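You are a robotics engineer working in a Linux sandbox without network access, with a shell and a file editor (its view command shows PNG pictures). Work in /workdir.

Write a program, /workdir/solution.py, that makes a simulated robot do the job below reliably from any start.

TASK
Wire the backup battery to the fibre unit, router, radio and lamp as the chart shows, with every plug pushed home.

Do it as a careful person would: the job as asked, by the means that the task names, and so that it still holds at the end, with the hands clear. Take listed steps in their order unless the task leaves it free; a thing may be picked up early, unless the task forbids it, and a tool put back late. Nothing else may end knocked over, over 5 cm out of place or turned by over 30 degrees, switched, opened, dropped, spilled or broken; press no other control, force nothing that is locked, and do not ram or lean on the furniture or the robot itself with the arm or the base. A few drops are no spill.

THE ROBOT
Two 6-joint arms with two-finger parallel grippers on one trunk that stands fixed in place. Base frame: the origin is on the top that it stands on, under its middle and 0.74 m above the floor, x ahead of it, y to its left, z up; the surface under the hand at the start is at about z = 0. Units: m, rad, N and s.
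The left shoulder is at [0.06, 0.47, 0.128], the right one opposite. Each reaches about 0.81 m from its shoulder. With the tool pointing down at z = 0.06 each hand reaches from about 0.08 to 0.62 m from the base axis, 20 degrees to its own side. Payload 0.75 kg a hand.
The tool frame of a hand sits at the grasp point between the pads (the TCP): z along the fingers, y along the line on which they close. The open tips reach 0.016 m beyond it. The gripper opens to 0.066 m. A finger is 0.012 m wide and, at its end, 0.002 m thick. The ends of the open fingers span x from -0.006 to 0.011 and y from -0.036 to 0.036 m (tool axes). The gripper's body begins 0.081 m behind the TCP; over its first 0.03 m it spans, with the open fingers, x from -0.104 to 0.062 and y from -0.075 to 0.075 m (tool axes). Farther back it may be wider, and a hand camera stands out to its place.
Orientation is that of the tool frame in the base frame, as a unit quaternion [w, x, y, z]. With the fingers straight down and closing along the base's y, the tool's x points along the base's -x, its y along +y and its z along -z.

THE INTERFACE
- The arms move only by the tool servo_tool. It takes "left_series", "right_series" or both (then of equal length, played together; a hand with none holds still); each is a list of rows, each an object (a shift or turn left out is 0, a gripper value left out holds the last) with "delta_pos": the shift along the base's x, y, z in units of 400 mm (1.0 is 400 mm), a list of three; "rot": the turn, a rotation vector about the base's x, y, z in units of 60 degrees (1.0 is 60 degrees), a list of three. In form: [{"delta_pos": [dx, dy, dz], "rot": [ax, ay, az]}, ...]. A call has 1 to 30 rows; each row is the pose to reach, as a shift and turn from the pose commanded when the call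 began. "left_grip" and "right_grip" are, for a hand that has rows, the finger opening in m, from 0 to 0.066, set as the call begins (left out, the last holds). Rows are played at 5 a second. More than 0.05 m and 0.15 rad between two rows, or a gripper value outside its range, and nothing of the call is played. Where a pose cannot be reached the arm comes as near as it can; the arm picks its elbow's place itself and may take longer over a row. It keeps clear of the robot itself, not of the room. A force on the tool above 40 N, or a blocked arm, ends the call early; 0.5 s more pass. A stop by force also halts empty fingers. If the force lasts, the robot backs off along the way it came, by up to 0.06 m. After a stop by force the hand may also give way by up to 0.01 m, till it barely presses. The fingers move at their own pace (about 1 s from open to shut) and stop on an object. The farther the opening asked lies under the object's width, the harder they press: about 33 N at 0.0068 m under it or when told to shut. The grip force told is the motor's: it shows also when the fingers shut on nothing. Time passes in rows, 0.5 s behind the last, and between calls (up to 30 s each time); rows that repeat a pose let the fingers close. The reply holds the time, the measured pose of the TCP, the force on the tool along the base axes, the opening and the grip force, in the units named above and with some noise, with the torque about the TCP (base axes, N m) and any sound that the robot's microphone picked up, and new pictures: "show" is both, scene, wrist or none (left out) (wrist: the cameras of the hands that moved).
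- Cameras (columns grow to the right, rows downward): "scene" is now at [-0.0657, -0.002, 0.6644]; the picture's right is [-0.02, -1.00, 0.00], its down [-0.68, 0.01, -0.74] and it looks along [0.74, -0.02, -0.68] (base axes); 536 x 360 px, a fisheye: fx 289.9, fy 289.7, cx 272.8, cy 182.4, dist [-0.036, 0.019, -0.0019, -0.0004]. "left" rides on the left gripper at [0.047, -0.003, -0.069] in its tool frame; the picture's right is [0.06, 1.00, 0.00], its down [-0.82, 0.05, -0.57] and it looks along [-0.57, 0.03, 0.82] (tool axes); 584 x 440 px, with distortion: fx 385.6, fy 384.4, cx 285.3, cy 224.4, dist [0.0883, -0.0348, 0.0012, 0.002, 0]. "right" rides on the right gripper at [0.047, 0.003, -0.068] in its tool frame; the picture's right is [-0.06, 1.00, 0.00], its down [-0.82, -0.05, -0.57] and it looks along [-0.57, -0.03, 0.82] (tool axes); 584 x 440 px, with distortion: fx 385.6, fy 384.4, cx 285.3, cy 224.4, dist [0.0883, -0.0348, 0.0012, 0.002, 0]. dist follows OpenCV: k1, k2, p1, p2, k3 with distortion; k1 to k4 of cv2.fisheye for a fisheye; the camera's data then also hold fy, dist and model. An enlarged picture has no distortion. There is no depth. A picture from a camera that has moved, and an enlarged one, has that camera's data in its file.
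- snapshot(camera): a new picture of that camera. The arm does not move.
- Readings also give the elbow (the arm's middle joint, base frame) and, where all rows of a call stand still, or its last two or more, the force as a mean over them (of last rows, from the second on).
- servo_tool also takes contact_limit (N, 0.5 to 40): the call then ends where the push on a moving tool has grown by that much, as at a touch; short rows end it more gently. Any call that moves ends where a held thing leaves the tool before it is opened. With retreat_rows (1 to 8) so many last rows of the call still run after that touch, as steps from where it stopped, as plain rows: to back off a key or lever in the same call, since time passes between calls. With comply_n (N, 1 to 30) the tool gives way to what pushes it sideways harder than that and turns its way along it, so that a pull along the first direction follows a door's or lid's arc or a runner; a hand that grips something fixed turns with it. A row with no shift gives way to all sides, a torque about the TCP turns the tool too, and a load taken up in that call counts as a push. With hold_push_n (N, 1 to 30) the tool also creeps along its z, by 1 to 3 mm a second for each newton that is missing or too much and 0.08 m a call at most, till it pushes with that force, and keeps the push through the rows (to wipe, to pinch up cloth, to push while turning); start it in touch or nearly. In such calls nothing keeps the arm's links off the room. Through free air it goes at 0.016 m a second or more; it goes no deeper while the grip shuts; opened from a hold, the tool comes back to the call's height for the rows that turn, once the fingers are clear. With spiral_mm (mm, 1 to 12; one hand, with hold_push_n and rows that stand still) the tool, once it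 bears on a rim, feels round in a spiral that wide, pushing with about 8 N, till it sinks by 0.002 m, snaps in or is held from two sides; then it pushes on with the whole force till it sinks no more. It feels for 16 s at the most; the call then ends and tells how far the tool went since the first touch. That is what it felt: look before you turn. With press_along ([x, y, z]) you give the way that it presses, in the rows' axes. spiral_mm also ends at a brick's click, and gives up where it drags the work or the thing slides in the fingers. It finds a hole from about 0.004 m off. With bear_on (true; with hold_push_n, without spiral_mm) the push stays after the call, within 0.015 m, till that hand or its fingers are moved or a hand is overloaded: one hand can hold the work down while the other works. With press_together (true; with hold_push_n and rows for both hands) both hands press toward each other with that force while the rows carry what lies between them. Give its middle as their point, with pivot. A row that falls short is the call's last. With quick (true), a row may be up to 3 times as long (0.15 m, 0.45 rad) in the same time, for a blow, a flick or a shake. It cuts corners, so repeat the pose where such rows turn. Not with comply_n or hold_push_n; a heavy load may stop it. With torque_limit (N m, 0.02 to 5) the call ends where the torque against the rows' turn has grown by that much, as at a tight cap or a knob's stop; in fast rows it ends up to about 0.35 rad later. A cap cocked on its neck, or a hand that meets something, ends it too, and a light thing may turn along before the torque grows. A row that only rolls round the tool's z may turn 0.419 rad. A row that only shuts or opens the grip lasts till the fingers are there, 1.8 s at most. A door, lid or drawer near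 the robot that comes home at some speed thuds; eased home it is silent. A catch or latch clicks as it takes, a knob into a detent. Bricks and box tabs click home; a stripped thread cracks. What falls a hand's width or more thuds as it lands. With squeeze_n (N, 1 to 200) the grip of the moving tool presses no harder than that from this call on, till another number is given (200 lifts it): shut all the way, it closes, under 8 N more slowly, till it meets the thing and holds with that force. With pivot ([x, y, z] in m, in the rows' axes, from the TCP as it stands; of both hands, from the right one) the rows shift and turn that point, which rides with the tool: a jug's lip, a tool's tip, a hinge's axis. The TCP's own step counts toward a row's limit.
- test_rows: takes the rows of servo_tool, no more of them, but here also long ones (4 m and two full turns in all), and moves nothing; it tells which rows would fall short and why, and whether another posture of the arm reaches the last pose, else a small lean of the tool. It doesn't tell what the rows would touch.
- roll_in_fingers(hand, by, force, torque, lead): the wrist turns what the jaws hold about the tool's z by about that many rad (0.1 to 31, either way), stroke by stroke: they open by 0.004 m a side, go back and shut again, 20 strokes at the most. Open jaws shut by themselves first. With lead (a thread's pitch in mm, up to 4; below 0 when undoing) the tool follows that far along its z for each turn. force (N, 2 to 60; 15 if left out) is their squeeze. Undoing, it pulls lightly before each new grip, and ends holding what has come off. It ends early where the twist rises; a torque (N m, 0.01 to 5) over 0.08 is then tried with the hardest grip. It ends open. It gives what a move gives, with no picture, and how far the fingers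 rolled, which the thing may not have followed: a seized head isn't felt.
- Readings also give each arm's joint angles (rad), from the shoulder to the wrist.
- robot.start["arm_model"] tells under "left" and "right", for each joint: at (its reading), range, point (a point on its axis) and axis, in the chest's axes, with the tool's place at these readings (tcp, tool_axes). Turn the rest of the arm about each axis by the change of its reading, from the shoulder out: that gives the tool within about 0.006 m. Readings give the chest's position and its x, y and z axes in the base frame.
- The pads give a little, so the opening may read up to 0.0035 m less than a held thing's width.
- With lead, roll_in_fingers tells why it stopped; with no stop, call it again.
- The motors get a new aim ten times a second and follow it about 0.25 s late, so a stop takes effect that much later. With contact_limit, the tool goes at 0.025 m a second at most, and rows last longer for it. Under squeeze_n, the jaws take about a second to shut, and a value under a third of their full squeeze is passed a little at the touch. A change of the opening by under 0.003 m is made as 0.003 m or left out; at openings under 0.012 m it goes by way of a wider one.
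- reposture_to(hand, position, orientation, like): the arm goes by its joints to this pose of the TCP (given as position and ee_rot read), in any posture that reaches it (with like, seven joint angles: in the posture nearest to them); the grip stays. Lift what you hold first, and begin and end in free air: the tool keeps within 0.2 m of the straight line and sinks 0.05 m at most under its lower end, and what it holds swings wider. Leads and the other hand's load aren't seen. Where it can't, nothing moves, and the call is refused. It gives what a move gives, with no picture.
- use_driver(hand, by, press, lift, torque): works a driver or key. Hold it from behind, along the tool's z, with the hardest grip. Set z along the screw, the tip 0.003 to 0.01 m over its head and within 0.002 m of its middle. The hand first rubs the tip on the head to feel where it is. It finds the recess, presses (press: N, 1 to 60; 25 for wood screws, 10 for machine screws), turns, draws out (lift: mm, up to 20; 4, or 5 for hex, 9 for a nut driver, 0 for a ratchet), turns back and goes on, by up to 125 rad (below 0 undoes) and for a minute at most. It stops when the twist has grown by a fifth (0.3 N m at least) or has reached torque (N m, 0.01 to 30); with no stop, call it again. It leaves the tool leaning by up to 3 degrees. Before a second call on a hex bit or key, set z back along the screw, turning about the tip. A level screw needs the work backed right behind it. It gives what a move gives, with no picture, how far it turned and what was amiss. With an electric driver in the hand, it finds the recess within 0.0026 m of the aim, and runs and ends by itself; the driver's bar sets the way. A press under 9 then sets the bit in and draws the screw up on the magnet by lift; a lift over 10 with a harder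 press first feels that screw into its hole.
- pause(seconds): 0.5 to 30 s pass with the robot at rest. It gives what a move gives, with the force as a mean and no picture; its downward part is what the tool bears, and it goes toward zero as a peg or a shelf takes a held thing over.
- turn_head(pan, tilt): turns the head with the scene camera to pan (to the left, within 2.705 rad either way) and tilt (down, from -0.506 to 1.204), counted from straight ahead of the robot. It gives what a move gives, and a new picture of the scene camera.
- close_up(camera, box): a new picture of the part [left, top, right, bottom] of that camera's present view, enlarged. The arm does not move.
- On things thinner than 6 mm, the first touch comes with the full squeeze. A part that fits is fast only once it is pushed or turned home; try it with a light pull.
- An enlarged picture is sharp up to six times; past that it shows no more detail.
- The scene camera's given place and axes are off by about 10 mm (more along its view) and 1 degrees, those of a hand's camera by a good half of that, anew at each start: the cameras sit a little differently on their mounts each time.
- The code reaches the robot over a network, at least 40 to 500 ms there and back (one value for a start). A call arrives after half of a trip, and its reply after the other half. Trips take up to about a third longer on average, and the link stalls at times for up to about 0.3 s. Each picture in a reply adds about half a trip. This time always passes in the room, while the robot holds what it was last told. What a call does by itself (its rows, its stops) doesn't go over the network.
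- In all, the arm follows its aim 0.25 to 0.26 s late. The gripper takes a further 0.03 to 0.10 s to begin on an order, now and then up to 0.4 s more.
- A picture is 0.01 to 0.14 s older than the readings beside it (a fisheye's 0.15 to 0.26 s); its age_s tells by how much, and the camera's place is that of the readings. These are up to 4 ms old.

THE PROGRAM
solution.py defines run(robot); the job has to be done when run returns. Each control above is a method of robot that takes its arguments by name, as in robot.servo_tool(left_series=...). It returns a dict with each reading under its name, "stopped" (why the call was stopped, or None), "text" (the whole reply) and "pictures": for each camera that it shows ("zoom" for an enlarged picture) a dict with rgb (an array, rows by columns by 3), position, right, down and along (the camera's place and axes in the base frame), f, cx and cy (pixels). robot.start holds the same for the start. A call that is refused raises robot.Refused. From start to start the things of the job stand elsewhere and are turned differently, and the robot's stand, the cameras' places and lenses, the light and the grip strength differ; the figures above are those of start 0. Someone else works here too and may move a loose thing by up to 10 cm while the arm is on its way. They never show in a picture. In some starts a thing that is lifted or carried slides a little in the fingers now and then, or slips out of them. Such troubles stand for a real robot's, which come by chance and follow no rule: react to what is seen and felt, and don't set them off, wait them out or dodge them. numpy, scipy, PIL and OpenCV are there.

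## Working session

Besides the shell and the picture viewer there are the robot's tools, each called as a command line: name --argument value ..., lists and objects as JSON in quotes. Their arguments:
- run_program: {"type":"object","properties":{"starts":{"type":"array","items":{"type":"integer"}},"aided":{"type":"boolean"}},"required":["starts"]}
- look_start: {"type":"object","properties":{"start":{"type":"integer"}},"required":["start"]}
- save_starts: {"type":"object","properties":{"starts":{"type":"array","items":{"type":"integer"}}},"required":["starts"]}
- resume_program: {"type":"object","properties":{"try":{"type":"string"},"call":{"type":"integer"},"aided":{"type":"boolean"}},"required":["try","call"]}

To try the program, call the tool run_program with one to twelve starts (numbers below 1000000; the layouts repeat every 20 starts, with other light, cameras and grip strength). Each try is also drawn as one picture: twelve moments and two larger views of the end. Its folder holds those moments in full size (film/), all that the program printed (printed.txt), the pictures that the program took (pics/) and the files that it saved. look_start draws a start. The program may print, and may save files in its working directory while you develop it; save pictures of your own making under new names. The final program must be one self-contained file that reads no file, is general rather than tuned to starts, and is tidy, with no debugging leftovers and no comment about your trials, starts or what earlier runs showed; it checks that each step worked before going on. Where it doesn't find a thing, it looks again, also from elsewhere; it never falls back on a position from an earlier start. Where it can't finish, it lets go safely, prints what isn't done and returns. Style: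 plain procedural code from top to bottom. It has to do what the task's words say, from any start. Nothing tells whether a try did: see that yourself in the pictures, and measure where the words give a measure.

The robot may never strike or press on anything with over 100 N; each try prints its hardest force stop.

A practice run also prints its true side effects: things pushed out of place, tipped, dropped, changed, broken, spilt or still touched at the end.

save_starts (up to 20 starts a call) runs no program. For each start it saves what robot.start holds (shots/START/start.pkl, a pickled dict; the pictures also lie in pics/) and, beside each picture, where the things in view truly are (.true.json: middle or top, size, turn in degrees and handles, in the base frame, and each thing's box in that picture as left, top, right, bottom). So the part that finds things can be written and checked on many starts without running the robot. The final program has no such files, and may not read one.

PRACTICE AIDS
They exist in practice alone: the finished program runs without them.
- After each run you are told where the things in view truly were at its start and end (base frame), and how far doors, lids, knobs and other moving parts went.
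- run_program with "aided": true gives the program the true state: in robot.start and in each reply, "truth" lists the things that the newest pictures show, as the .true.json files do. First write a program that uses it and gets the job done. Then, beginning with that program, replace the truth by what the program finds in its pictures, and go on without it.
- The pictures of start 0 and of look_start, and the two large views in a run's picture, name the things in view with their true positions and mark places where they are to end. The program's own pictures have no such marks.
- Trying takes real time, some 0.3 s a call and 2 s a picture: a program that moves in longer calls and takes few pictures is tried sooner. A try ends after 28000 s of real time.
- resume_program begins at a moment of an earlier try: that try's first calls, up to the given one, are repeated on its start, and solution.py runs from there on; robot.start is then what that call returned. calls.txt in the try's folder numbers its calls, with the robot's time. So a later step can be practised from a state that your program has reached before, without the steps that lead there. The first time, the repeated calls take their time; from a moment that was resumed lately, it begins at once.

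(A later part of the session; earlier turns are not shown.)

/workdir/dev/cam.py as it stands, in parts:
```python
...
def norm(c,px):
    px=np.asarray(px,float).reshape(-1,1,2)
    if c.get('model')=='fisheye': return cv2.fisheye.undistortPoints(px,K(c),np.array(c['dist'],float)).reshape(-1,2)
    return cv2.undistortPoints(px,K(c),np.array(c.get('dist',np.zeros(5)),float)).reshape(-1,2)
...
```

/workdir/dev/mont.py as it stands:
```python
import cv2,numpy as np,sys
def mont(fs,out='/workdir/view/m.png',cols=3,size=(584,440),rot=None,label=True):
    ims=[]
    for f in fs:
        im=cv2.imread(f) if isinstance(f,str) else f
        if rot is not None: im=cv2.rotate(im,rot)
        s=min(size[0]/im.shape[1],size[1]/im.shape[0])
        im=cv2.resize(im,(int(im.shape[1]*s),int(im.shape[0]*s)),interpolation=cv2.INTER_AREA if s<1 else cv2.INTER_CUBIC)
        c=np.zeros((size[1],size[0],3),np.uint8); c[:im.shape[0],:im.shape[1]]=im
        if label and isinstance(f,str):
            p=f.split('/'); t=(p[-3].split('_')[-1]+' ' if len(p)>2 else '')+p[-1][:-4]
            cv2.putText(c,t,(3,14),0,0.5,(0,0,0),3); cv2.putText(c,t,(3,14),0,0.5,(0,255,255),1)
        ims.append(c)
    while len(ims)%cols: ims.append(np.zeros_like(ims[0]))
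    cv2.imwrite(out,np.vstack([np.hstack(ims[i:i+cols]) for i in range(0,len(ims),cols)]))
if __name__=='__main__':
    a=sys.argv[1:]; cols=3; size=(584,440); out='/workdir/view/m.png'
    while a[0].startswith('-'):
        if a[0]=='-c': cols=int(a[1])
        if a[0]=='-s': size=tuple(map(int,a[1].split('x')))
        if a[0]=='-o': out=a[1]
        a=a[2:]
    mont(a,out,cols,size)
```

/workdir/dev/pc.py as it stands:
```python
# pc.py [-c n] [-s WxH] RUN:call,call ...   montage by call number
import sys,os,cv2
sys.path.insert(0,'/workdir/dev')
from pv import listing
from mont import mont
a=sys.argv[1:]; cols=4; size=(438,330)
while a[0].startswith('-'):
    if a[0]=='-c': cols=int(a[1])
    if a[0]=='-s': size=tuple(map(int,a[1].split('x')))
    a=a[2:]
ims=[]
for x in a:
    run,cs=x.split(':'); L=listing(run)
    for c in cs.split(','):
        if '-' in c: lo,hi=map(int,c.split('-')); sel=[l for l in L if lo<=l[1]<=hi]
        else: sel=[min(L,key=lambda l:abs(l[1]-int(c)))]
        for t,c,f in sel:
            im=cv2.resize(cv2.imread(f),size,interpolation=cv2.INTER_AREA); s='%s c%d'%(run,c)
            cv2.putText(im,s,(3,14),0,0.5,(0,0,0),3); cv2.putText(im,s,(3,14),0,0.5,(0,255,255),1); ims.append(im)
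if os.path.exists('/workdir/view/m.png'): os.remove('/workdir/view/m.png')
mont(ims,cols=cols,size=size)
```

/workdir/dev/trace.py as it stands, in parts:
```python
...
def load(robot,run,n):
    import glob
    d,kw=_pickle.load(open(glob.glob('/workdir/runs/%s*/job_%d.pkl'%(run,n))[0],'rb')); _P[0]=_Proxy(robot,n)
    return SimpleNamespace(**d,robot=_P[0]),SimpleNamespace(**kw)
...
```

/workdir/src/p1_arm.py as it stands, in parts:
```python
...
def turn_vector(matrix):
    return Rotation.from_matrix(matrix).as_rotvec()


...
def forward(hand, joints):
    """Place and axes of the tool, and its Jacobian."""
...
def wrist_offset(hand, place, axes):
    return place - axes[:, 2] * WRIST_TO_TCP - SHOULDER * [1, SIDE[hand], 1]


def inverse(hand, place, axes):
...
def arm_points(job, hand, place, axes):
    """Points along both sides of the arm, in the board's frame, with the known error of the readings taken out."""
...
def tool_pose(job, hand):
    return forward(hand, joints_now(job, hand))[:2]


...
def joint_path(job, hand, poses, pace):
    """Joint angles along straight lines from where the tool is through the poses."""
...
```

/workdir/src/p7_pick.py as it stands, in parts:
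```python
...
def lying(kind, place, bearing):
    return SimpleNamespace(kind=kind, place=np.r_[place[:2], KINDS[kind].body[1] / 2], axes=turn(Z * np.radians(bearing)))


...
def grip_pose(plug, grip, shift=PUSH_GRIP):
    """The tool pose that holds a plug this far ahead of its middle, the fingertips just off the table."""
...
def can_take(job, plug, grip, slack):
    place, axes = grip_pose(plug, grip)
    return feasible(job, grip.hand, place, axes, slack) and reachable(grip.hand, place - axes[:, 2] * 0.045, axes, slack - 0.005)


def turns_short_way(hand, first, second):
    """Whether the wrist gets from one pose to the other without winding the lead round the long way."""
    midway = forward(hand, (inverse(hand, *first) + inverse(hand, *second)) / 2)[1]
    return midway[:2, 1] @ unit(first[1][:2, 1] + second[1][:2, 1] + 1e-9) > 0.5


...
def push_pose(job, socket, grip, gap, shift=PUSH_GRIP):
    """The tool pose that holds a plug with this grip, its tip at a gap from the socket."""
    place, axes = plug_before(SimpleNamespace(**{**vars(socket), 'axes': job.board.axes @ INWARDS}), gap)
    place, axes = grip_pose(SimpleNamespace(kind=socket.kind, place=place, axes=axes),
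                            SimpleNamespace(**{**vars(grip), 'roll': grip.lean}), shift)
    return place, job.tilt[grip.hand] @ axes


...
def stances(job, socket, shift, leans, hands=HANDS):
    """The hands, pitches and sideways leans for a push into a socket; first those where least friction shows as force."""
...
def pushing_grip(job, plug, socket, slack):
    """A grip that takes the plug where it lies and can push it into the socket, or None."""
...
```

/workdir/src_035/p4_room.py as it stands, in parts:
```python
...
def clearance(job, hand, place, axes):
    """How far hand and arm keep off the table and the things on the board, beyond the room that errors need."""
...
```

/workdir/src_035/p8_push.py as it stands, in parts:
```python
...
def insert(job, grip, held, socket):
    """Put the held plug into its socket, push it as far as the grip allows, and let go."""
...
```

View /workdir/view/m.png

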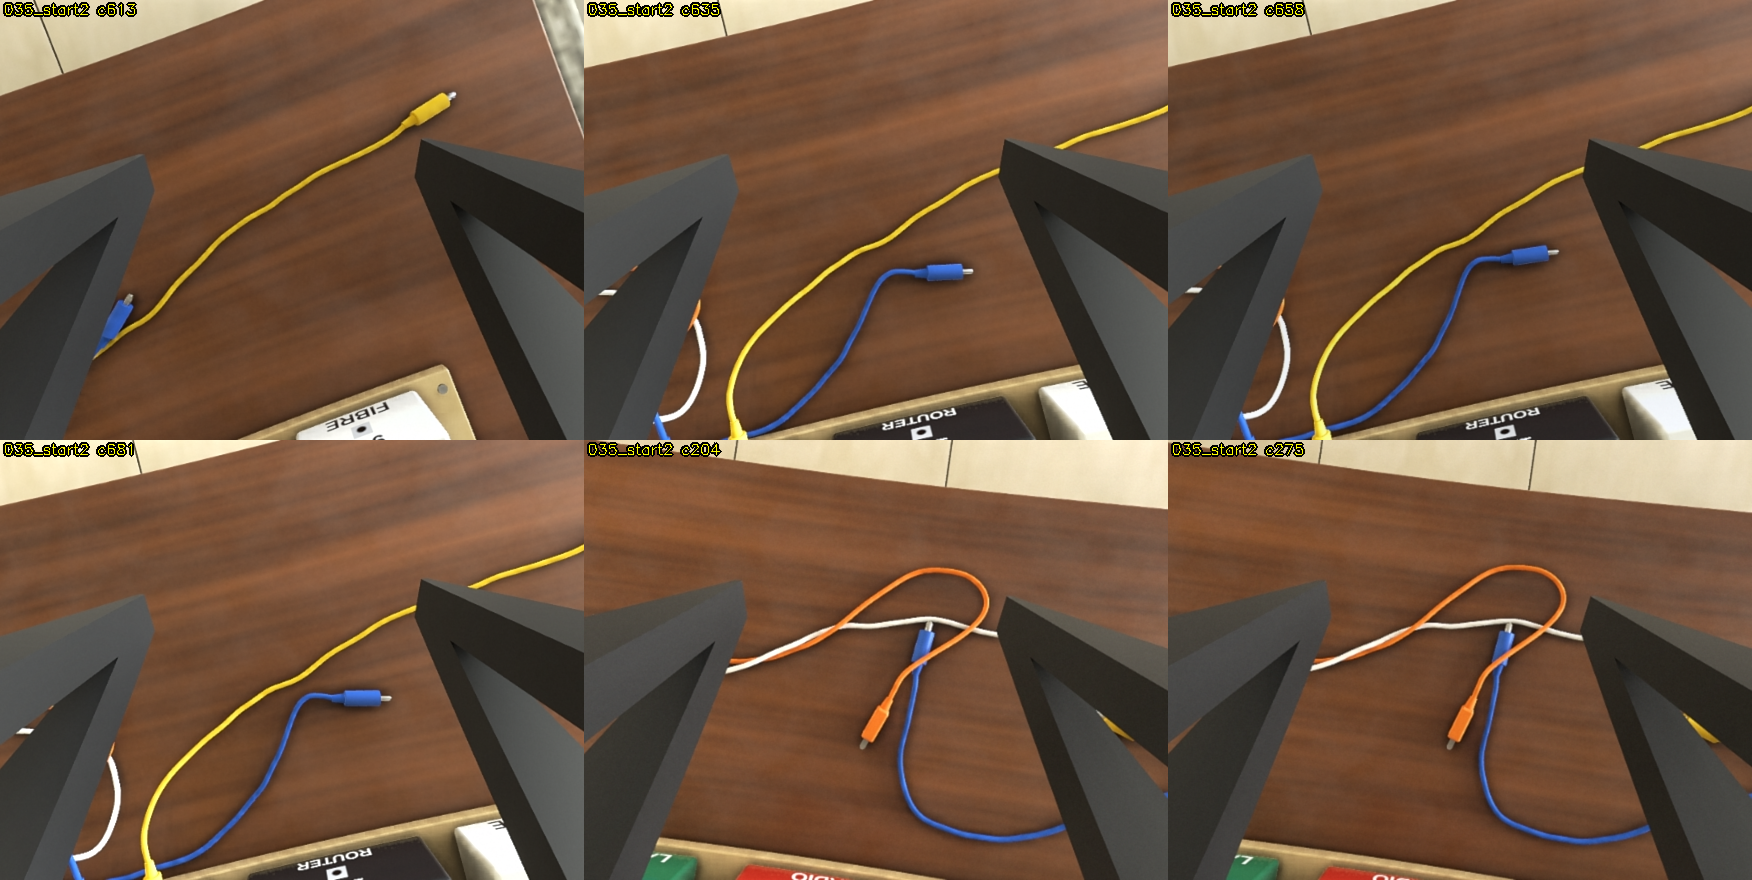

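```bash
cd /workdir; sed -n '/^111 /,/^129 /p' runs/035_start2/trace.txt | cut -c1-200; cat dev/sv.py; awk '$1>=114 && $1<=128' runs/035_start2/servo.txt | cut -c1-220; python3 dev/pc.py -c 3 -s 584x440 035_start2:110,113,114,116,129,453
```

```text
111 200 shift [0.4718 -0.2611 0.008] -98.69 to [0.4275 -0.5746 0.006] -98.69 {'hand': 'right', 'facing': 0, 'pitch': 0, 'roll': 0}
114 205 recognise blue round 1.439 0.9253 lead 1.439 [0.4652 -0.2632 0.008] bearing -98.18 tilt [3.26 0.1634] 1
114 205 pick blue round {'hand': 'right', 'facing': 0, 'pitch': 0, 'roll': 0} [0.4652 -0.2632 0.008] -98.18 0.008 [18 0] [0 0]
116 207 recognise blue round 1.52 0.9493 lead 1.52 [0.4663 -0.2624 0.007] bearing -98.15 tilt [3.359 0.6701] 1
119 212  down [-0.2382 1.85 0.4891] 0.018
127 228 == connect USB B 228.3
129 233 look right -0.075 [[0.4735 -0.1846 1.116]]
exec(open('/workdir/dev/off.py').read())
np.set_printoptions(precision=1,suppress=True,linewidth=220)
S=np.loadtxt(glob.glob('/workdir/runs/%s*/servo.txt'%sys.argv[1])[0]); a,b=int(sys.argv[2]),int(sys.argv[3])
for r in S[(S[:,0]>=a)&(S[:,0]<=b)]:
    h='left' if r[1]>0 else 'right'; aim,q,F,way,trim=r[3:9],r[9:15],r[15:18],r[21:27],r[27:33]
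    want=aim-SAG-FRICTION*way-trim
    p,ax,_=forward(h,q); pw=forward(h,want)[0]
    print(int(r[0]),h[0],int(r[2]),'p',p*1000,'want',pw*1000,'short',(want-q)*1000,'way',way.astype(int),'trim',trim*1000,'F',F,'reach %.3f'%np.linalg.norm(wrist_offset(h,p,ax)))
115.00000 -1.00000 0.00000 0.48830 0.42564 1.54950 -0.05047 1.16319 -0.91766 0.49051 0.45287 1.55487 -0.04679 1.16052 -0.92000 10.00000 6.70000 -1.60000 -0.07000 0.29000 -0.03000 -1.00000 -1.00000 1.00000 -1.00000 -1.000
117.00000 -1.00000 0.00000 0.48830 0.42564 1.54950 -0.05047 1.16319 -0.91766 0.49071 0.45185 1.55597 -0.05068 1.16088 -0.92000 3.70000 2.80000 -2.20000 0.17000 -0.18000 -0.03000 -1.00000 -1.00000 1.00000 -1.00000 -1.0000
118.00000 -1.00000 0.00000 0.48876 0.48220 1.55343 -0.05449 1.13827 -0.90969 0.48905 0.48188 1.56233 -0.05096 1.13343 -0.91600 1.60000 0.90000 3.30000 -0.14000 0.23000 -0.03000 -1.00000 1.00000 1.00000 -1.00000 -1.00000 
119.00000 -1.00000 0.00000 0.48864 0.50345 1.56692 -0.05617 1.10304 -0.90804 0.48898 0.50558 1.57178 -0.05103 1.09947 -0.91300 2.10000 0.70000 4.60000 -0.13000 0.26000 -0.01000 -1.00000 1.00000 1.00000 -1.00000 -1.00000 
120.00000 -1.00000 0.00000 0.48864 0.50345 1.56692 -0.05617 1.10304 -0.90804 0.48882 0.50653 1.57248 -0.05207 1.09958 -0.91300 -0.60000 -0.80000 5.60000 0.00000 0.19000 -0.02000 -1.00000 1.00000 1.00000 -1.00000 -1.00000
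121.00000 -1.00000 0.00000 0.48588 0.42686 1.50256 -0.05401 1.20573 -0.92027 0.48735 0.46283 1.51462 -0.05386 1.20489 -0.92300 -0.50000 0.20000 -6.00000 0.18000 -0.18000 -0.02000 -1.00000 -1.00000 -1.00000 -1.00000 1.000
122.00000 -1.00000 0.00000 -0.26800 0.25332 1.90437 0.00290 0.98048 -1.68421 -0.26580 0.25822 1.90074 -0.00035 0.98773 -1.68800 1.70000 0.20000 3.80000 -0.03000 0.25000 0.04000 -1.00000 1.00000 1.00000 1.00000 -1.00000 -
123.00000 -1.00000 0.00000 -0.26800 0.25332 1.90437 0.00290 0.98048 -1.68421 -0.26691 0.25862 1.90093 0.00204 0.98769 -1.68800 1.40000 0.30000 3.10000 -0.02000 0.27000 0.05000 -1.00000 1.00000 1.00000 1.00000 -1.00000 -1
124.00000 -1.00000 0.00000 -0.26800 0.28795 1.92396 0.00290 0.92626 -1.68421 -0.26715 0.29412 1.92167 0.00194 0.93134 -1.68800 2.70000 -0.60000 4.30000 -0.04000 0.26000 0.06000 -1.00000 1.00000 1.00000 1.00000 -1.00000 -
125.00000 -1.00000 0.00000 -0.26800 0.28795 1.92396 0.00290 0.92626 -1.68421 -0.26711 0.29501 1.92192 0.00195 0.93195 -1.68400 1.80000 -1.00000 3.20000 0.02000 0.27000 0.07000 -1.00000 1.00000 1.00000 1.00000 -1.00000 -1
126.00000 -1.00000 0.00000 -0.26841 0.20939 1.86630 0.00474 1.03177 -1.68217 -0.26647 0.23617 1.88009 0.00224 1.03098 -1.68400 1.20000 -0.40000 -5.40000 -0.16000 -0.18000 0.04000 -1.00000 -1.00000 -1.00000 1.00000 1.0000
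128.00000 -1.00000 0.00000 0.88027 0.42858 1.03447 -0.46193 1.28536 -2.09390 0.87805 0.42878 1.06153 -0.45686 1.28310 -2.09300 -8.20000 -10.60000 -6.10000 0.19000 -0.10000 0.09000 1.00000 1.00000 -1.00000 -1.00000 1.0000
```

View /workdir/view/m.png

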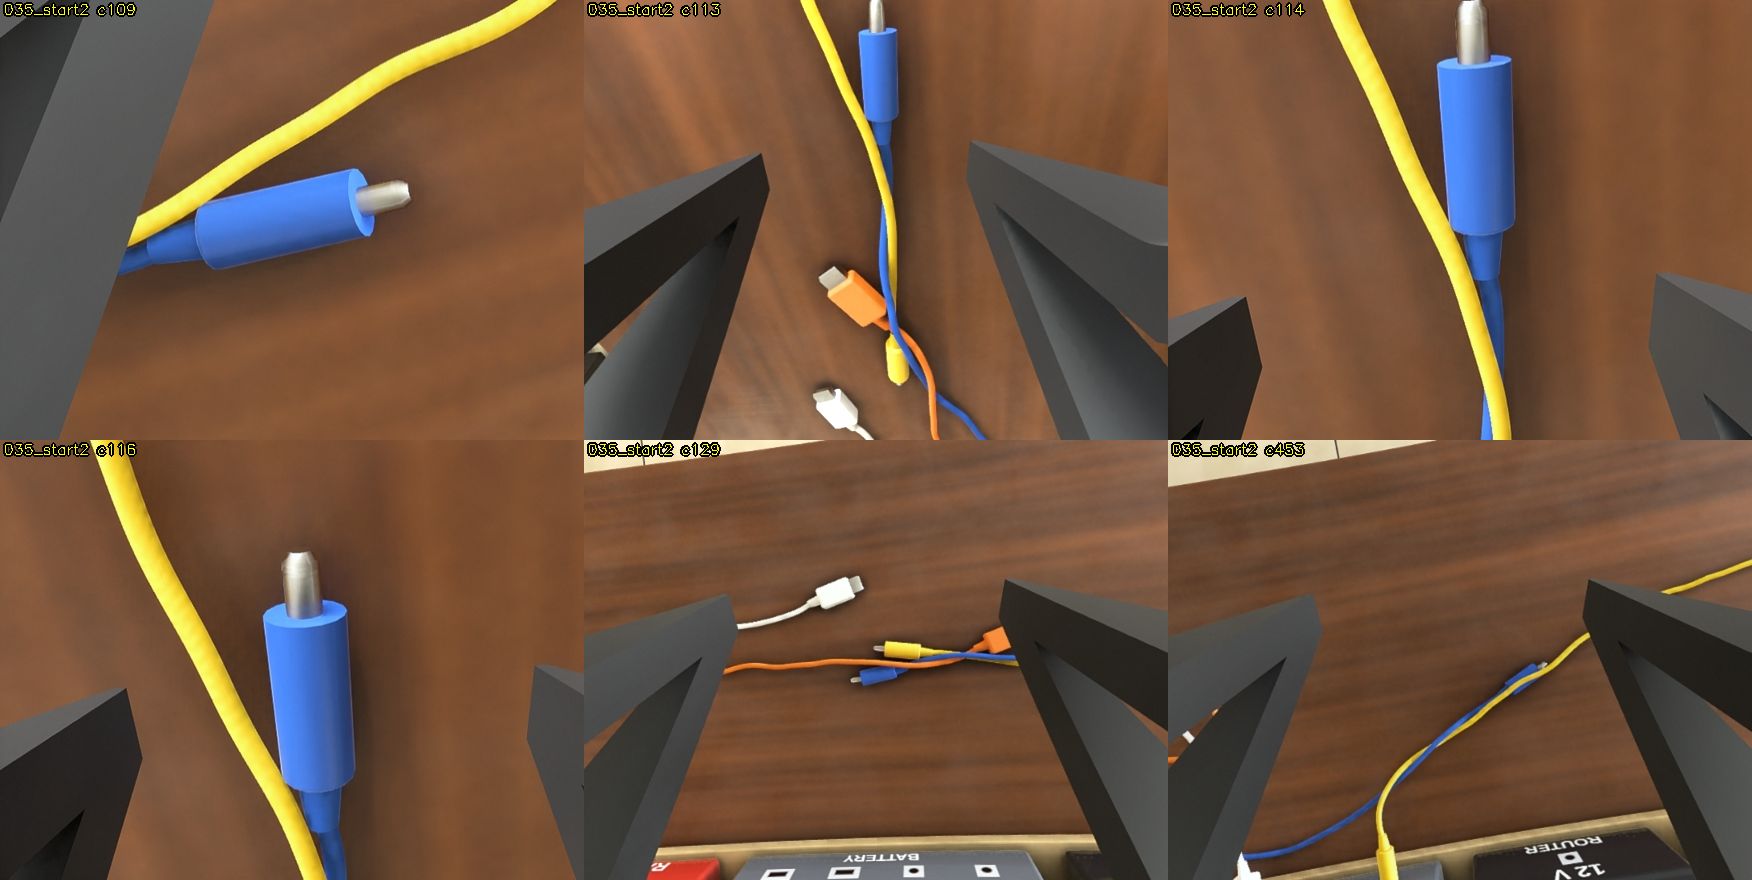

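```bash
cd /workdir; cat dev/off.py; python3 dev/sv.py 035_start7 153 160; cat > dev/t28.py <<'E'
exec(open('/workdir/dev/off.py').read())
np.set_printoptions(precision=3,suppress=True,linewidth=220)
import pickle
d,kw=pickle.load(open('/workdir/runs/035_start7/job_149.pkl','rb')); job=SimpleNamespace(**d)
S=np.loadtxt('/workdir/runs/035_start7/servo.txt')
print(job.board.place,np.degrees(turn_vector(job.board.axes)),np.degrees(turn_vector(job.tilt['left'])))
for r in S[(S[:,0]>=154)&(S[:,0]<=159)]:
    q=r[9:15]; p,ax,_=forward('left',q); pts=arm_points(job,'left',p,ax)
    dist=np.linalg.norm(pts-AERIAL_TIP,axis=1)
    print(r[0],q,r[3:9],p,'clear',clearance(job,'left',p,ax),'aerial',dist.min(),pts[dist.argmin()],dist.argmin()%42)
sock=job.sockets['USB B']; plug=lying('flat',np.array([0.4107,0.1124]),169.7)
g=pushing_grip(job,plug,sock,0.008); print(g)
p,ax=grip_pose(plug,g)
for back in (0,0.02,0.04,0.06):
    pp=p-ax[:,2]*back; print(back,inverse('left',pp,ax),clearance(job,'left',pp,ax))
job.reading={'left_joint angles':np.insert(S[S[:,0]==154][0][9:15],2,0),'left_position':forward('left',S[S[:,0]==154][0][9:15])[0]}
start,sa=tool_pose(job,'left'); place=p-ax[:,2]*0.06
for h in (0.1,0.14):
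  poses=[(np.r_[start[:2],max(start[2],h)],sa),(np.r_[place[:2],max(place[2],h)],ax),(place,ax)]
  for j in joint_path(job,'left',poses,0.035):
    pp,a,_=forward('left',j); pts=arm_points(job,'left',pp,a); print(h,j,pp,'%.4f'%clearance(job,'left',pp,a),'%.4f'%np.linalg.norm(pts-AERIAL_TIP,axis=1).min())
E
python3 dev/t28.py
```

```text
import glob,json,pickle,sys,numpy as np,cv2
exec(''.join(open(f).read() for f in sorted(glob.glob('/workdir/src/p*.py'))))
np.set_printoptions(precision=3,suppress=True,linewidth=200)
sys.path.insert(0,'/workdir/dev')
from mont import mont
def pic(f):
    d=json.load(open(f[:-4]+'.json')); d['rgb']=cv2.imread(f)[:,:,::-1].copy(); return d
def offjob(s):
    class R: start=pickle.load(open(f'/workdir/shots/{s%20}/start.pkl','rb'))
    return new_job(R)
def pics(run):
    hand=None
    for f in sorted(glob.glob(f'/workdir/runs/{run}/pics/*.png')):
        k=f.split('_')[-1][:-4]
        if k in('left','right'): hand=k
        if k!='scene' and '000_' not in f: yield f,hand,k
def show(ims,cols,size=(584,440)): mont([i[:,:,::-1].copy() for i in ims],cols=cols,size=size)
def draw(im,view,parts,place,axes,col=(0,255,0),covers=(),k=1):
    pts=outline(view,parts,place,axes,4.0,covers)[0]
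    for u in project(view,pts): cv2.circle(im,tuple((np.round(((u+0.5)*k-0.5)*16)).astype(int)),12,col,-1,cv2.LINE_AA,4)
    return im
ERR={(0,'left'):(-1,-2.1,-6.5),(0,'right'):(4.7,2.8,-6.7),(1,'left'):(-6.9,-2.5,6),(2,'left'):(2.4,-1.8,-6.7),(2,'right'):(-0.6,0.6,-2.3),(3,'left'):(4,-2.9,-8.6),(3,'right'):(11.2,3,-14.2),(4,'left'):(5.1,-.9,-5.8),(5,'left'):(-9.8,3,6.1),(6,'left'):(-.8,7.2,-.4),(6,'right'):(-.8,.4,-.4),(7,'left'):(-7.4,2.3,5.6),(7,'right'):(-3.1,-6.9,-2.2),(8,'left'):(-2.2,1.1,-4.2),(9,'left'):(2.4,-.3,-7.1),(9,'right'):(-4.8,4.1,5.9)}
def caljob(s):
    job=offjob(s)
    for h in HANDS: job.mount[h].error=np.array(ERR.get((s,h),(0,0,0)))/1000
    job.board=SimpleNamespace(place=np.array([0.3,0,0]),axes=np.eye(3))
    return job
PAL=np.array([[0,0,255],[255,255,0],[255,100,0],[255,255,255],[0,0,0]],np.uint8)
def trace(*a): print(*a)
def trace_state(*a,**k): pass
def trace_servo(*a,**k): pass
from pv import listing
def at(run,t): return pic(min(listing(run),key=lambda l:abs(l[0]-t))[2])

_camera_of=camera_of; _tool_pose=tool_pose
def camera_of(job,hand,picture):
    global tool_pose
    l,_,r=np.linalg.svd(np.c_[picture['right'], picture['down'], picture['along']]); ta=l@r@job.mount[hand].axes.T
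    tool_pose=lambda j,h:(np.array(picture['position'])-ta@job.mount[hand].place,ta)
    v=_camera_of(job,hand,picture); tool_pose=_tool_pose
    return v
153 l 0 p [471.1 126.2 235. ] want [472.2 124.8 236.5] short [ 1.5  1.5 -4.3 -4.9 -4.9  0.5] way [ 1  1 -1 -1 -1 -1] trim [0. 0. 0. 0. 0. 0.] F [-7.3  9.1 -2.9] reach 0.549
154 l 0 p [473.5 109.9 235.5] want [474.4 108.8 237.4] short [  0.4   3.1 -10.   -1.    1.6  -2.3] way [ 1  1 -1 -1 -1 -1] trim [0. 0. 0. 0. 0. 0.] F [-7.4  9.3 -3.7] reach 0.554
157 l 1 p [438.4 108.9  86. ] want [437.1 109.3  74.6] short [ -1.   -0.7  41.9   3.3 -31.   -2.2] way [-1  1  1 -1 -1 -1] trim [0. 0. 0. 0. 0. 0.] F [-8.3  6.8 -2.4] reach 0.596
158 l 0 p [438.4 109.   85.9] want [438.2 107.   95.8] short [  2.1 -15.5  -6.6   3.    2.4   2. ] way [-1  1  1 -1 -1 -1] trim [0. 0. 0. 0. 0. 0.] F [-5.1  4.4 -1. ] reach 0.596
159 l 0 p [449.6 107.2 111.7] want [448.5 107.8 114.1] short [ 0.8 -9.2  9.3 -1.5 -0.3 -0.8] way [-1 -1 -1  1 -1  1] trim [0. 0. 0. 0. 0. 0.] F [ 0.  -0.5 -4.3] reach 0.599
[0.316 0.03  0.   ] [0.    0.    0.021] [-0.586  1.255  1.634]
154.0 [ 0.891  0.448  1.028 -0.511  1.36  -2.131] [ 0.894  0.447  1.004 -0.514  1.358 -2.135] [0.473 0.11  0.236] clear 0.05907332658592504 aerial 0.1613136986363657 [-0.063  0.232  0.383] 20
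157.0 [ 0.691  0.954  0.548  0.199  1.927 -2.595] [ 0.688  0.949  0.59   0.2    1.893 -2.599] [0.438 0.109 0.086] clear 0.0026304308458348497 aerial 0.03363043084583485 [-0.045  0.227  0.257] 12
158.0 [ 0.691  0.955  0.548  0.199  1.927 -2.595] [ 0.691  0.935  0.541  0.2    1.927 -2.595] [0.438 0.109 0.086] clear 0.0025108007496539367 aerial 0.033510800749653936 [-0.045  0.227  0.256] 12
159.0 [ 0.678  0.929  0.498  0.206  1.924 -2.59 ] [ 0.677  0.886  0.493  0.209  1.92  -2.589] [0.45  0.107 0.112] clear 0.011116489944951624 aerial 0.042116489944951624 [-0.053  0.238  0.264] 11
namespace(hand='left', facing=180, pitch=18, roll=0, lean=0, cost=np.float64(31.49788438012134))
0 [ 0.726  0.855  0.958  0.161  1.599 -2.613] 0.019083656501910774
0.02 [ 0.72   0.861  0.881  0.16   1.669 -2.607] 0.020276828534989855
0.04 [ 0.715  0.876  0.789  0.161  1.747 -2.6  ] 0.019577425273978558
0.06 [ 0.709  0.904  0.672  0.162  1.835 -2.591] 0.015167929566257309
0.1 [ 0.891  0.448  1.028 -0.511  1.36  -2.131] [0.473 0.11  0.236] 0.0591 0.1613
0.1 [ 0.891  0.448  1.028 -0.511  1.36  -2.131] [0.473 0.11  0.236] 0.0591 0.1613
0.1 [ 0.867  0.518  0.941 -0.399  1.473 -2.207] [0.467 0.11  0.213] 0.0585 0.1482
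0.1 [ 0.838  0.591  0.858 -0.286  1.579 -2.281] [0.46  0.109 0.19 ] 0.0562 0.1327
0.1 [ 0.806  0.666  0.781 -0.173  1.677 -2.354] [0.454 0.109 0.168] 0.0564 0.1147
0.1 [ 0.773  0.744  0.71  -0.059  1.765 -2.426] [0.447 0.109 0.145] 0.0568 0.0939
0.1 [ 0.74   0.825  0.643  0.054  1.847 -2.5  ] [0.441 0.108 0.123] 0.0409 0.0719
0.1 [ 0.709  0.912  0.576  0.167  1.923 -2.576] [0.434 0.108 0.1  ] 0.0151 0.0461
0.1 [ 0.709  0.904  0.672  0.162  1.835 -2.591] [0.434 0.108 0.075] 0.0152 0.0462
0.14 [ 0.891  0.448  1.028 -0.511  1.36  -2.131] [0.473 0.11  0.236] 0.0591 0.1613
0.14 [ 0.891  0.448  1.028 -0.511  1.36  -2.131] [0.473 0.11  0.236] 0.0591 0.1613
0.14 [ 0.867  0.515  0.924 -0.397  1.484 -2.204] [0.467 0.11  0.22 ] 0.0590 0.1505
0.14 [ 0.837  0.584  0.826 -0.283  1.601 -2.276] [0.46  0.109 0.204] 0.0568 0.1372
0.14 [ 0.804  0.655  0.734 -0.168  1.709 -2.346] [0.454 0.109 0.188] 0.0573 0.1209
0.14 [ 0.77   0.726  0.65  -0.053  1.808 -2.415] [0.447 0.109 0.172] 0.0586 0.1020
0.14 [ 0.737  0.799  0.574  0.062  1.898 -2.485] [0.441 0.108 0.156] 0.0503 0.0822
0.14 [ 0.707  0.876  0.503  0.176  1.981 -2.557] [0.434 0.108 0.14 ] 0.0277 0.0587
0.14 [ 0.708  0.878  0.611  0.169  1.897 -2.576] [0.434 0.108 0.108] 0.0246 0.0556
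0.14 [ 0.709  0.904  0.672  0.162  1.835 -2.591] [0.434 0.108 0.075] 0.0152 0.0462
```

```bash
cd /workdir; python3 dev/pc.py -c 4 035_start9:140,142,148,162,167,182,205,208,234,240,242,255
```

```text
(no output)
```

View /workdir/view/m.png

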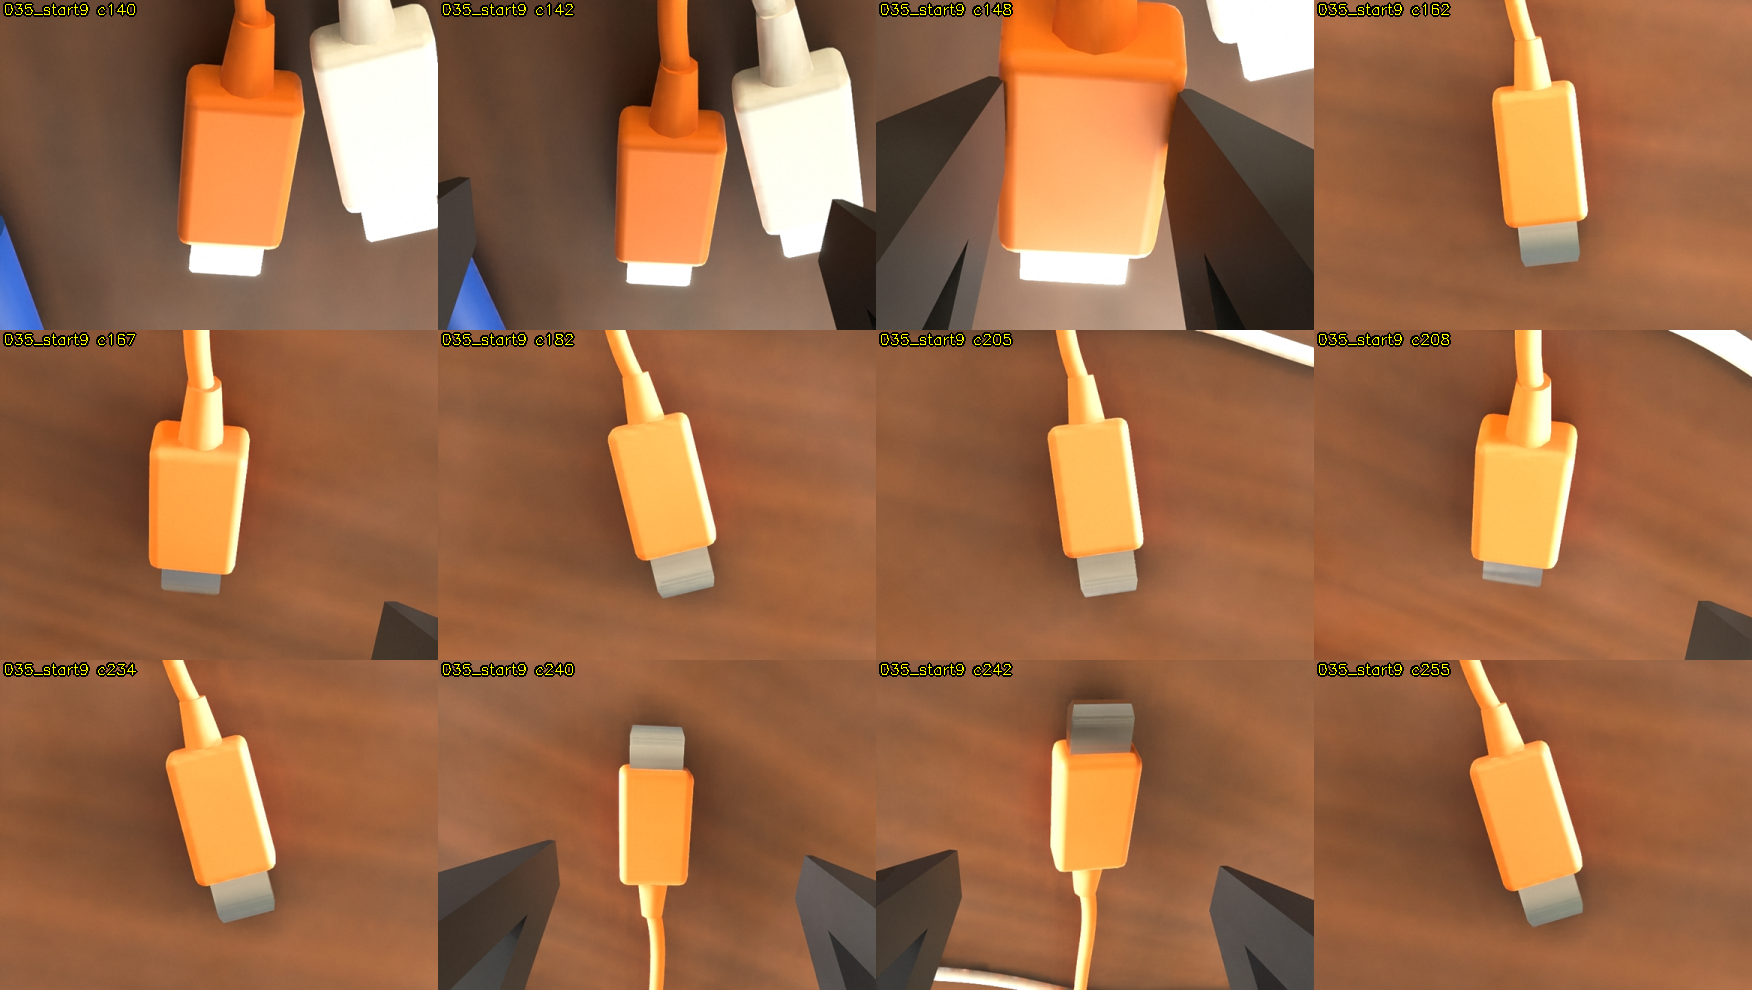

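```bash
cd /workdir; cat > dev/t29.py <<'E'
exec(open('/workdir/dev/off.py').read())
np.set_printoptions(precision=3,suppress=True,linewidth=220)
import pickle,re
for run in sorted(glob.glob('/workdir/runs/03[45]*')):
    fs=sorted(glob.glob(run+'/job_*.pkl'),key=lambda f:int(re.findall(r'job_(\d+)',f)[0]))
    d,kw=pickle.load(open(fs[0],'rb')); job=SimpleNamespace(**d)
    S=np.loadtxt(run+'/servo.txt'); out=[]
    for r in S[(S[:,1]>0)&(S[:,0]>39)]:
        q=r[9:15]; p,ax,_=forward('left',q); pts=arm_points(job,'left',p,ax)
        dist=np.linalg.norm(pts-AERIAL_TIP,axis=1); out.append((dist.min()-ARM_RADIUS,r[0],r[2],*((p-job.board.place)@job.board.axes)))
    out=np.array(sorted(out)); print(run[-10:],job.board.place,{n:[(g.hand[0],g.pitch) for g in s.stances[:3]] for n,s in job.sockets.items() if n in('USB A','USB B','radio')})
    print(out[out[:,0]<0.012][::3][:8])
E
python3 dev/t29.py
```

```text
034_start2 [ 0.318 -0.075  0.   ] {'radio': [('l', 26), ('l', 30), ('l', 34)], 'USB B': [('l', 8), ('l', 11)], 'USB A': [('r', 11), ('r', 8), ('r', 14)]}
[[   0.002  167.       0.       0.142    0.12     0.019]
 [   0.005  938.       0.       0.143    0.123    0.019]
 [   0.006  937.       0.       0.143    0.122    0.025]
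 [   0.008 1167.       0.       0.144    0.122    0.038]
 [   0.01   205.       0.       0.084    0.085    0.031]]
034_start3 [0.316 0.027 0.   ] {'radio': [('l', 26), ('l', 30), ('l', 34)], 'USB B': [('l', 18), ('l', 14), ('l', 22)], 'USB A': [('l', 18), ('l', 14), ('l', 22)]}
[[ -0.004 237.      0.      0.106   0.036   0.074]
 [  0.001 244.      0.      0.102   0.042   0.031]
 [  0.01  246.      0.      0.101   0.044   0.063]]
034_start4 [ 0.268 -0.014  0.   ] {'radio': [('l', 26), ('l', 30), ('l', 34)], 'USB B': [('l', 18), ('l', 14), ('l', 11)], 'USB A': [('l', 14), ('l', 18), ('r', 14)]}
[[  0.012 215.      0.      0.129   0.035   0.011]]
034_start5 [ 0.319 -0.078  0.   ] {'radio': [('l', 26), ('l', 30), ('l', 34)], 'USB B': [('l', 11)], 'USB A': [('r', 11), ('r', 14), ('r', 18)]}
[[  0.002 179.      0.      0.055   0.075   0.056]
 [  0.012 186.      0.      0.036   0.081   0.058]]
035_start2 [ 0.317 -0.075  0.   ] {'radio': [('l', 26), ('l', 30), ('l', 34)], 'USB B': [('l', 8), ('l', 11)], 'USB A': [('r', 11), ('r', 8), ('r', 14)]}
[]
035_start5 [ 0.319 -0.078  0.   ] {'radio': [('l', 26), ('l', 30), ('l', 34)], 'USB B': [('l', 11)], 'USB A': [('r', 11), ('r', 14), ('r', 18)]}
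[[  0.001 161.      0.      0.055   0.076   0.05 ]]
035_start6 [0.318 0.029 0.   ] {'radio': [('l', 26), ('l', 30), ('l', 34)], 'USB B': [('l', 18), ('l', 14), ('l', 22)], 'USB A': [('l', 18), ('l', 14), ('l', 22)]}
[[ -0.    161.      0.      0.129   0.063   0.083]
 [  0.004 186.      0.      0.16    0.115   0.081]]
035_start7 [0.316 0.03  0.   ] {'radio': [('l', 26), ('l', 30), ('l', 34)], 'USB B': [('l', 18), ('l', 14), ('l', 22)], 'USB A': [('l', 18), ('l', 14), ('l', 11)]}
[[  0.003 158.      0.      0.122   0.079   0.086]
 [  0.008 246.      0.      0.228   0.051   0.025]
 [  0.011 247.      0.      0.227   0.052   0.057]]
035_start8 [0.318 0.027 0.   ] {'radio': [('l', 26), ('l', 30), ('l', 34)], 'USB B': [('l', 18), ('l', 14), ('l', 22)], 'USB A': [('l', 18), ('l', 14), ('l', 22)]}
[]
035_start9 [0.317 0.03  0.   ] {'radio': [('l', 26), ('l', 30), ('l', 34)], 'USB B': [('l', 18), ('l', 14), ('l', 22)], 'USB A': [('l', 18), ('l', 14), ('l', 22)]}
[[ -0.    307.      0.      0.176   0.023   0.017]
 [  0.004 306.      0.      0.176   0.026   0.032]
 [  0.007 145.      0.      0.164   0.017   0.029]]
```

```bash
cd /workdir; cat > dev/t30.py <<'E'
exec(open('/workdir/dev/off.py').read())
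np.set_printoptions(precision=3,suppress=True,linewidth=220)
import pickle,re
run='/workdir/runs/035_start2'
d,kw=pickle.load(open(run+'/job_39.pkl','rb')); job=SimpleNamespace(**d)
for name,pl in (('USB B',(0.42,0.105)),('radio',(0.41,0.195)),('router',(0.426,-0.33)),('USB A',(0.4263,-0.066))):
    sock=job.sockets[name]; print(name,[(g.hand,g.pitch,g.lean) for g in sock.stances], inverse(sock.stances[0].hand,*push_pose(job,sock,sock.stances[0],0)))
    for b in list(range(135,175,5)) if name in('USB B','radio','USB A') else range(180,225,5):
        plug=lying(sock.kind,np.array(pl),b); out=[]
        for roll in (0,8,-8,20,-20):
            g=SimpleNamespace(**{**vars(sock.stances[0]),'roll':roll}); p,ax=grip_pose(plug,g)
            j=inverse(g.hand,p,ax)
            out.append('%d: j6 %.2f r %.3f c %.3f %s%s'%(roll,j[5],np.linalg.norm(wrist_offset(g.hand,p,ax)),clearance(job,g.hand,p,ax),'T' if can_take(job,plug,g,0.008) else '-','S' if turns_short_way(g.hand,(p,ax),push_pose(job,sock,g,0)) else '-'))
        print(b,' | '.join(out))
E
python3 dev/t30.py
```

```text
Traceback (most recent call last):
  File "/workdir/dev/t30.py", line 5, in <module>
    d,kw=pickle.load(open(run+'/job_39.pkl','rb')); job=SimpleNamespace(**d)
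                     ~~~~^^^^^^^^^^^^^^^^^^^^^^^^
FileNotFoundError: [Errno 2] No such file or directory: '/workdir/runs/035_start2/job_39.pkl'
```

```bash
cd /workdir; sed -i "s#open(run+'/job_39.pkl','rb')#open(sorted(glob.glob(run+'/job_??.pkl'))[0],'rb')#" dev/t30.py; python3 dev/t30.py
```

```text
USB B [('left', 8, 0), ('left', 11, 0)] [ 0.958  0.838  0.847  0.181  1.518 -2.166]
135 0: j6 -3.14 r 0.550 c 0.024 -S | 8: j6 -3.04 r 0.551 c 0.011 -S | -8: j6 3.06 r 0.550 c 0.032 -- | 20: j6 -2.92 r 0.553 c -0.005 -S | -20: j6 2.93 r 0.552 c 0.024 T-
140 0: j6 -3.06 r 0.550 c 0.027 -S | 8: j6 -2.97 r 0.553 c 0.011 -S | -8: j6 3.13 r 0.548 c 0.032 -- | 20: j6 -2.85 r 0.559 c -0.007 -S | -20: j6 2.99 r 0.546 c 0.024 --
145 0: j6 -2.98 r 0.550 c 0.025 -S | 8: j6 -2.89 r 0.555 c 0.012 TS | -8: j6 -3.07 r 0.545 c 0.032 -S | 20: j6 -2.78 r 0.564 c -0.010 -S | -20: j6 3.06 r 0.540 c 0.024 --
150 0: j6 -2.90 r 0.549 c 0.024 TS | 8: j6 -2.81 r 0.557 c 0.013 TS | -8: j6 -2.99 r 0.542 c 0.031 -S | 20: j6 -2.72 r 0.569 c -0.013 -S | -20: j6 3.13 r 0.534 c 0.024 --
155 0: j6 -2.82 r 0.548 c 0.022 TS | 8: j6 -2.73 r 0.558 c 0.014 TS | -8: j6 -2.91 r 0.539 c 0.029 TS | 20: j6 -2.65 r 0.574 c -0.015 -S | -20: j6 -3.09 r 0.527 c 0.024 -S
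160 0: j6 -2.74 r 0.547 c 0.022 TS | 8: j6 -2.66 r 0.559 c 0.014 TS | -8: j6 -2.84 r 0.536 c 0.027 TS | 20: j6 -2.58 r 0.578 c -0.017 -S | -20: j6 -3.02 r 0.521 c 0.024 -S
165 0: j6 -2.66 r 0.546 c 0.021 TS | 8: j6 -2.58 r 0.560 c 0.015 TS | -8: j6 -2.76 r 0.533 c 0.026 TS | 20: j6 -2.51 r 0.582 c -0.017 -S | -20: j6 -2.95 r 0.514 c 0.024 TS
170 0: j6 -2.58 r 0.545 c 0.021 TS | 8: j6 -2.50 r 0.561 c 0.015 TS | -8: j6 -2.68 r 0.529 c 0.025 TS | 20: j6 -2.43 r 0.585 c -0.016 -S | -20: j6 -2.88 r 0.507 c 0.023 TS
radio [('left', 26, 0), ('left', 30, 0), ('left', 34, 0)] [ 0.716  0.596  1.322  0.366  1.573 -2.465]
135 0: j6 3.05 r 0.544 c 0.027 -- | 8: j6 -3.14 r 0.541 c 0.021 -S | -8: j6 2.96 r 0.547 c 0.026 -- | 20: j6 -3.00 r 0.540 c 0.011 -S | -20: j6 2.83 r 0.553 c 0.018 T-
140 0: j6 3.12 r 0.544 c 0.027 -- | 8: j6 -3.07 r 0.544 c 0.021 -S | -8: j6 3.02 r 0.545 c 0.026 -- | 20: j6 -2.94 r 0.545 c 0.013 TS | -20: j6 2.89 r 0.549 c 0.018 T-
145 0: j6 -3.10 r 0.544 c 0.027 -S | 8: j6 -3.01 r 0.546 c 0.022 -S | -8: j6 3.09 r 0.543 c 0.026 -- | 20: j6 -2.88 r 0.550 c 0.013 TS | -20: j6 2.95 r 0.544 c 0.018 T-
150 0: j6 -3.03 r 0.543 c 0.027 -S | 8: j6 -2.94 r 0.547 c 0.022 TS | -8: j6 -3.13 r 0.541 c 0.026 -S | 20: j6 -2.81 r 0.554 c 0.013 TS | -20: j6 3.01 r 0.538 c 0.018 --
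155 0: j6 -2.96 r 0.542 c 0.027 -S | 8: j6 -2.87 r 0.548 c 0.022 TS | -8: j6 -3.06 r 0.538 c 0.027 -S | 20: j6 -2.75 r 0.557 c 0.013 TS | -20: j6 3.07 r 0.532 c 0.018 --
160 0: j6 -2.89 r 0.540 c 0.027 TS | 8: j6 -2.80 r 0.548 c 0.022 TS | -8: j6 -3.00 r 0.534 c 0.027 -S | 20: j6 -2.68 r 0.560 c 0.014 TS | -20: j6 3.12 r 0.526 c 0.018 --
165 0: j6 -2.83 r 0.538 c 0.028 TS | 8: j6 -2.73 r 0.547 c 0.022 TS | -8: j6 -2.93 r 0.530 c 0.027 TS | 20: j6 -2.61 r 0.562 c 0.014 TS | -20: j6 -3.11 r 0.519 c 0.018 -S
170 0: j6 -2.76 r 0.535 c 0.028 TS | 8: j6 -2.66 r 0.546 c 0.023 TS | -8: j6 -2.87 r 0.525 c 0.027 TS | 20: j6 -2.54 r 0.563 c 0.014 TS | -20: j6 -3.05 r 0.511 c 0.018 -S
router [('right', 18, 0), ('right', 14, 0), ('right', 22, 0), ('right', 18, 10), ('right', 18, -10), ('right', 11, 0), ('right', 14, 10), ('right', 14, -10), ('right', 8, 0), ('right', 26, 0)] [ 0.522  0.294  1.805  0.12   1.357 -2.614]
180 0: j6 -2.87 r 0.461 c 0.030 TS | 8: j6 -3.00 r 0.453 c 0.025 -S | -8: j6 -2.74 r 0.470 c 0.030 TS | 20: j6 3.07 r 0.443 c 0.016 -- | -20: j6 -2.59 r 0.485 c 0.021 TS
185 0: j6 -2.93 r 0.463 c 0.030 TS | 8: j6 -3.06 r 0.457 c 0.025 -S | -8: j6 -2.81 r 0.470 c 0.030 TS | 20: j6 3.01 r 0.450 c 0.016 -- | -20: j6 -2.65 r 0.482 c 0.021 TS
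190 0: j6 -3.00 r 0.464 c 0.031 -S | 8: j6 -3.13 r 0.460 c 0.025 -S | -8: j6 -2.87 r 0.469 c 0.030 TS | 20: j6 2.96 r 0.456 c 0.016 -- | -20: j6 -2.71 r 0.478 c 0.021 TS
195 0: j6 -3.06 r 0.465 c 0.031 -S | 8: j6 3.09 r 0.463 c 0.025 -- | -8: j6 -2.94 r 0.468 c 0.030 TS | 20: j6 2.90 r 0.462 c 0.017 T- | -20: j6 -2.77 r 0.474 c 0.021 TS
200 0: j6 -3.13 r 0.465 c 0.031 -S | 8: j6 3.03 r 0.465 c 0.026 -- | -8: j6 -3.00 r 0.466 c 0.030 -S | 20: j6 2.85 r 0.467 c 0.017 T- | -20: j6 -2.82 r 0.469 c 0.021 TS
205 0: j6 3.09 r 0.465 c 0.031 -- | 8: j6 2.96 r 0.467 c 0.026 -- | -8: j6 -3.07 r 0.464 c 0.030 -S | 20: j6 2.79 r 0.472 c 0.017 T- | -20: j6 -2.88 r 0.464 c 0.021 TS
210 0: j6 3.02 r 0.464 c 0.031 -- | 8: j6 2.90 r 0.469 c 0.026 T- | -8: j6 -3.13 r 0.461 c 0.030 -S | 20: j6 2.73 r 0.477 c 0.017 T- | -20: j6 -2.94 r 0.458 c 0.021 TS
215 0: j6 2.96 r 0.463 c 0.032 -- | 8: j6 2.83 r 0.470 c 0.026 T- | -8: j6 3.09 r 0.458 c 0.030 -- | 20: j6 2.67 r 0.481 c 0.018 T- | -20: j6 -2.99 r 0.452 c 0.021 -S
220 0: j6 2.89 r 0.462 c 0.032 T- | 8: j6 2.77 r 0.470 c 0.027 T- | -8: j6 3.02 r 0.455 c 0.030 -- | 20: j6 2.61 r 0.484 c 0.018 T- | -20: j6 -3.05 r 0.446 c 0.021 -S
USB A [('right', 11, 0), ('right', 8, 0), ('right', 14, 0), ('right', 18, 0), ('right', 22, 0), ('right', 26, 0), ('right', 30, 0)] [ 0.921  0.744  1.024  0.13   1.546 -2.188]
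135 0: j6 -1.65 r 0.552 c 0.032 TS | 8: j6 -1.71 r 0.523 c 0.026 TS | -8: j6 -1.60 r 0.580 c 0.025 TS | 20: j6 -1.83 r 0.479 c 0.010 TS | -20: j6 -1.51 r 0.620 c -0.031 -S
140 0: j6 -1.73 r 0.555 c 0.032 TS | 8: j6 -1.80 r 0.526 c 0.026 TS | -8: j6 -1.67 r 0.583 c 0.023 -S | 20: j6 -1.94 r 0.483 c 0.009 TS | -20: j6 -1.59 r 0.624 c -0.031 -S
145 0: j6 -1.81 r 0.559 c 0.031 TS | 8: j6 -1.89 r 0.530 c 0.026 TS | -8: j6 -1.75 r 0.586 c 0.022 -S | 20: j6 -2.05 r 0.488 c 0.009 TS | -20: j6 -1.67 r 0.626 c -0.031 -S
150 0: j6 -1.89 r 0.562 c 0.030 TS | 8: j6 -1.97 r 0.534 c 0.026 TS | -8: j6 -1.83 r 0.589 c 0.020 -S | 20: j6 -2.15 r 0.493 c 0.009 TS | -20: j6 -1.76 r 0.629 c -0.031 -S
155 0: j6 -1.97 r 0.565 c 0.029 TS | 8: j6 -2.06 r 0.539 c 0.026 TS | -8: j6 -1.91 r 0.592 c 0.018 -S | 20: j6 -2.25 r 0.499 c 0.009 TS | -20: j6 -1.84 r 0.630 c -0.031 -S
160 0: j6 -2.05 r 0.569 c 0.028 TS | 8: j6 -2.14 r 0.543 c 0.026 TS | -8: j6 -1.99 r 0.594 c 0.016 -S | 20: j6 -2.34 r 0.505 c 0.010 TS | -20: j6 -1.93 r 0.631 c -0.031 -S
165 0: j6 -2.13 r 0.572 c 0.026 TS | 8: j6 -2.22 r 0.547 c 0.027 TS | -8: j6 -2.06 r 0.596 c 0.014 -S | 20: j6 -2.42 r 0.511 c 0.013 TS | -20: j6 -2.01 r 0.632 c -0.031 -S
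170 0: j6 -2.21 r 0.575 c 0.025 TS | 8: j6 -2.31 r 0.552 c 0.027 TS | -8: j6 -2.14 r 0.598 c 0.012 -S | 20: j6 -2.50 r 0.517 c 0.016 TS | -20: j6 -2.10 r 0.632 c -0.031 -S
```

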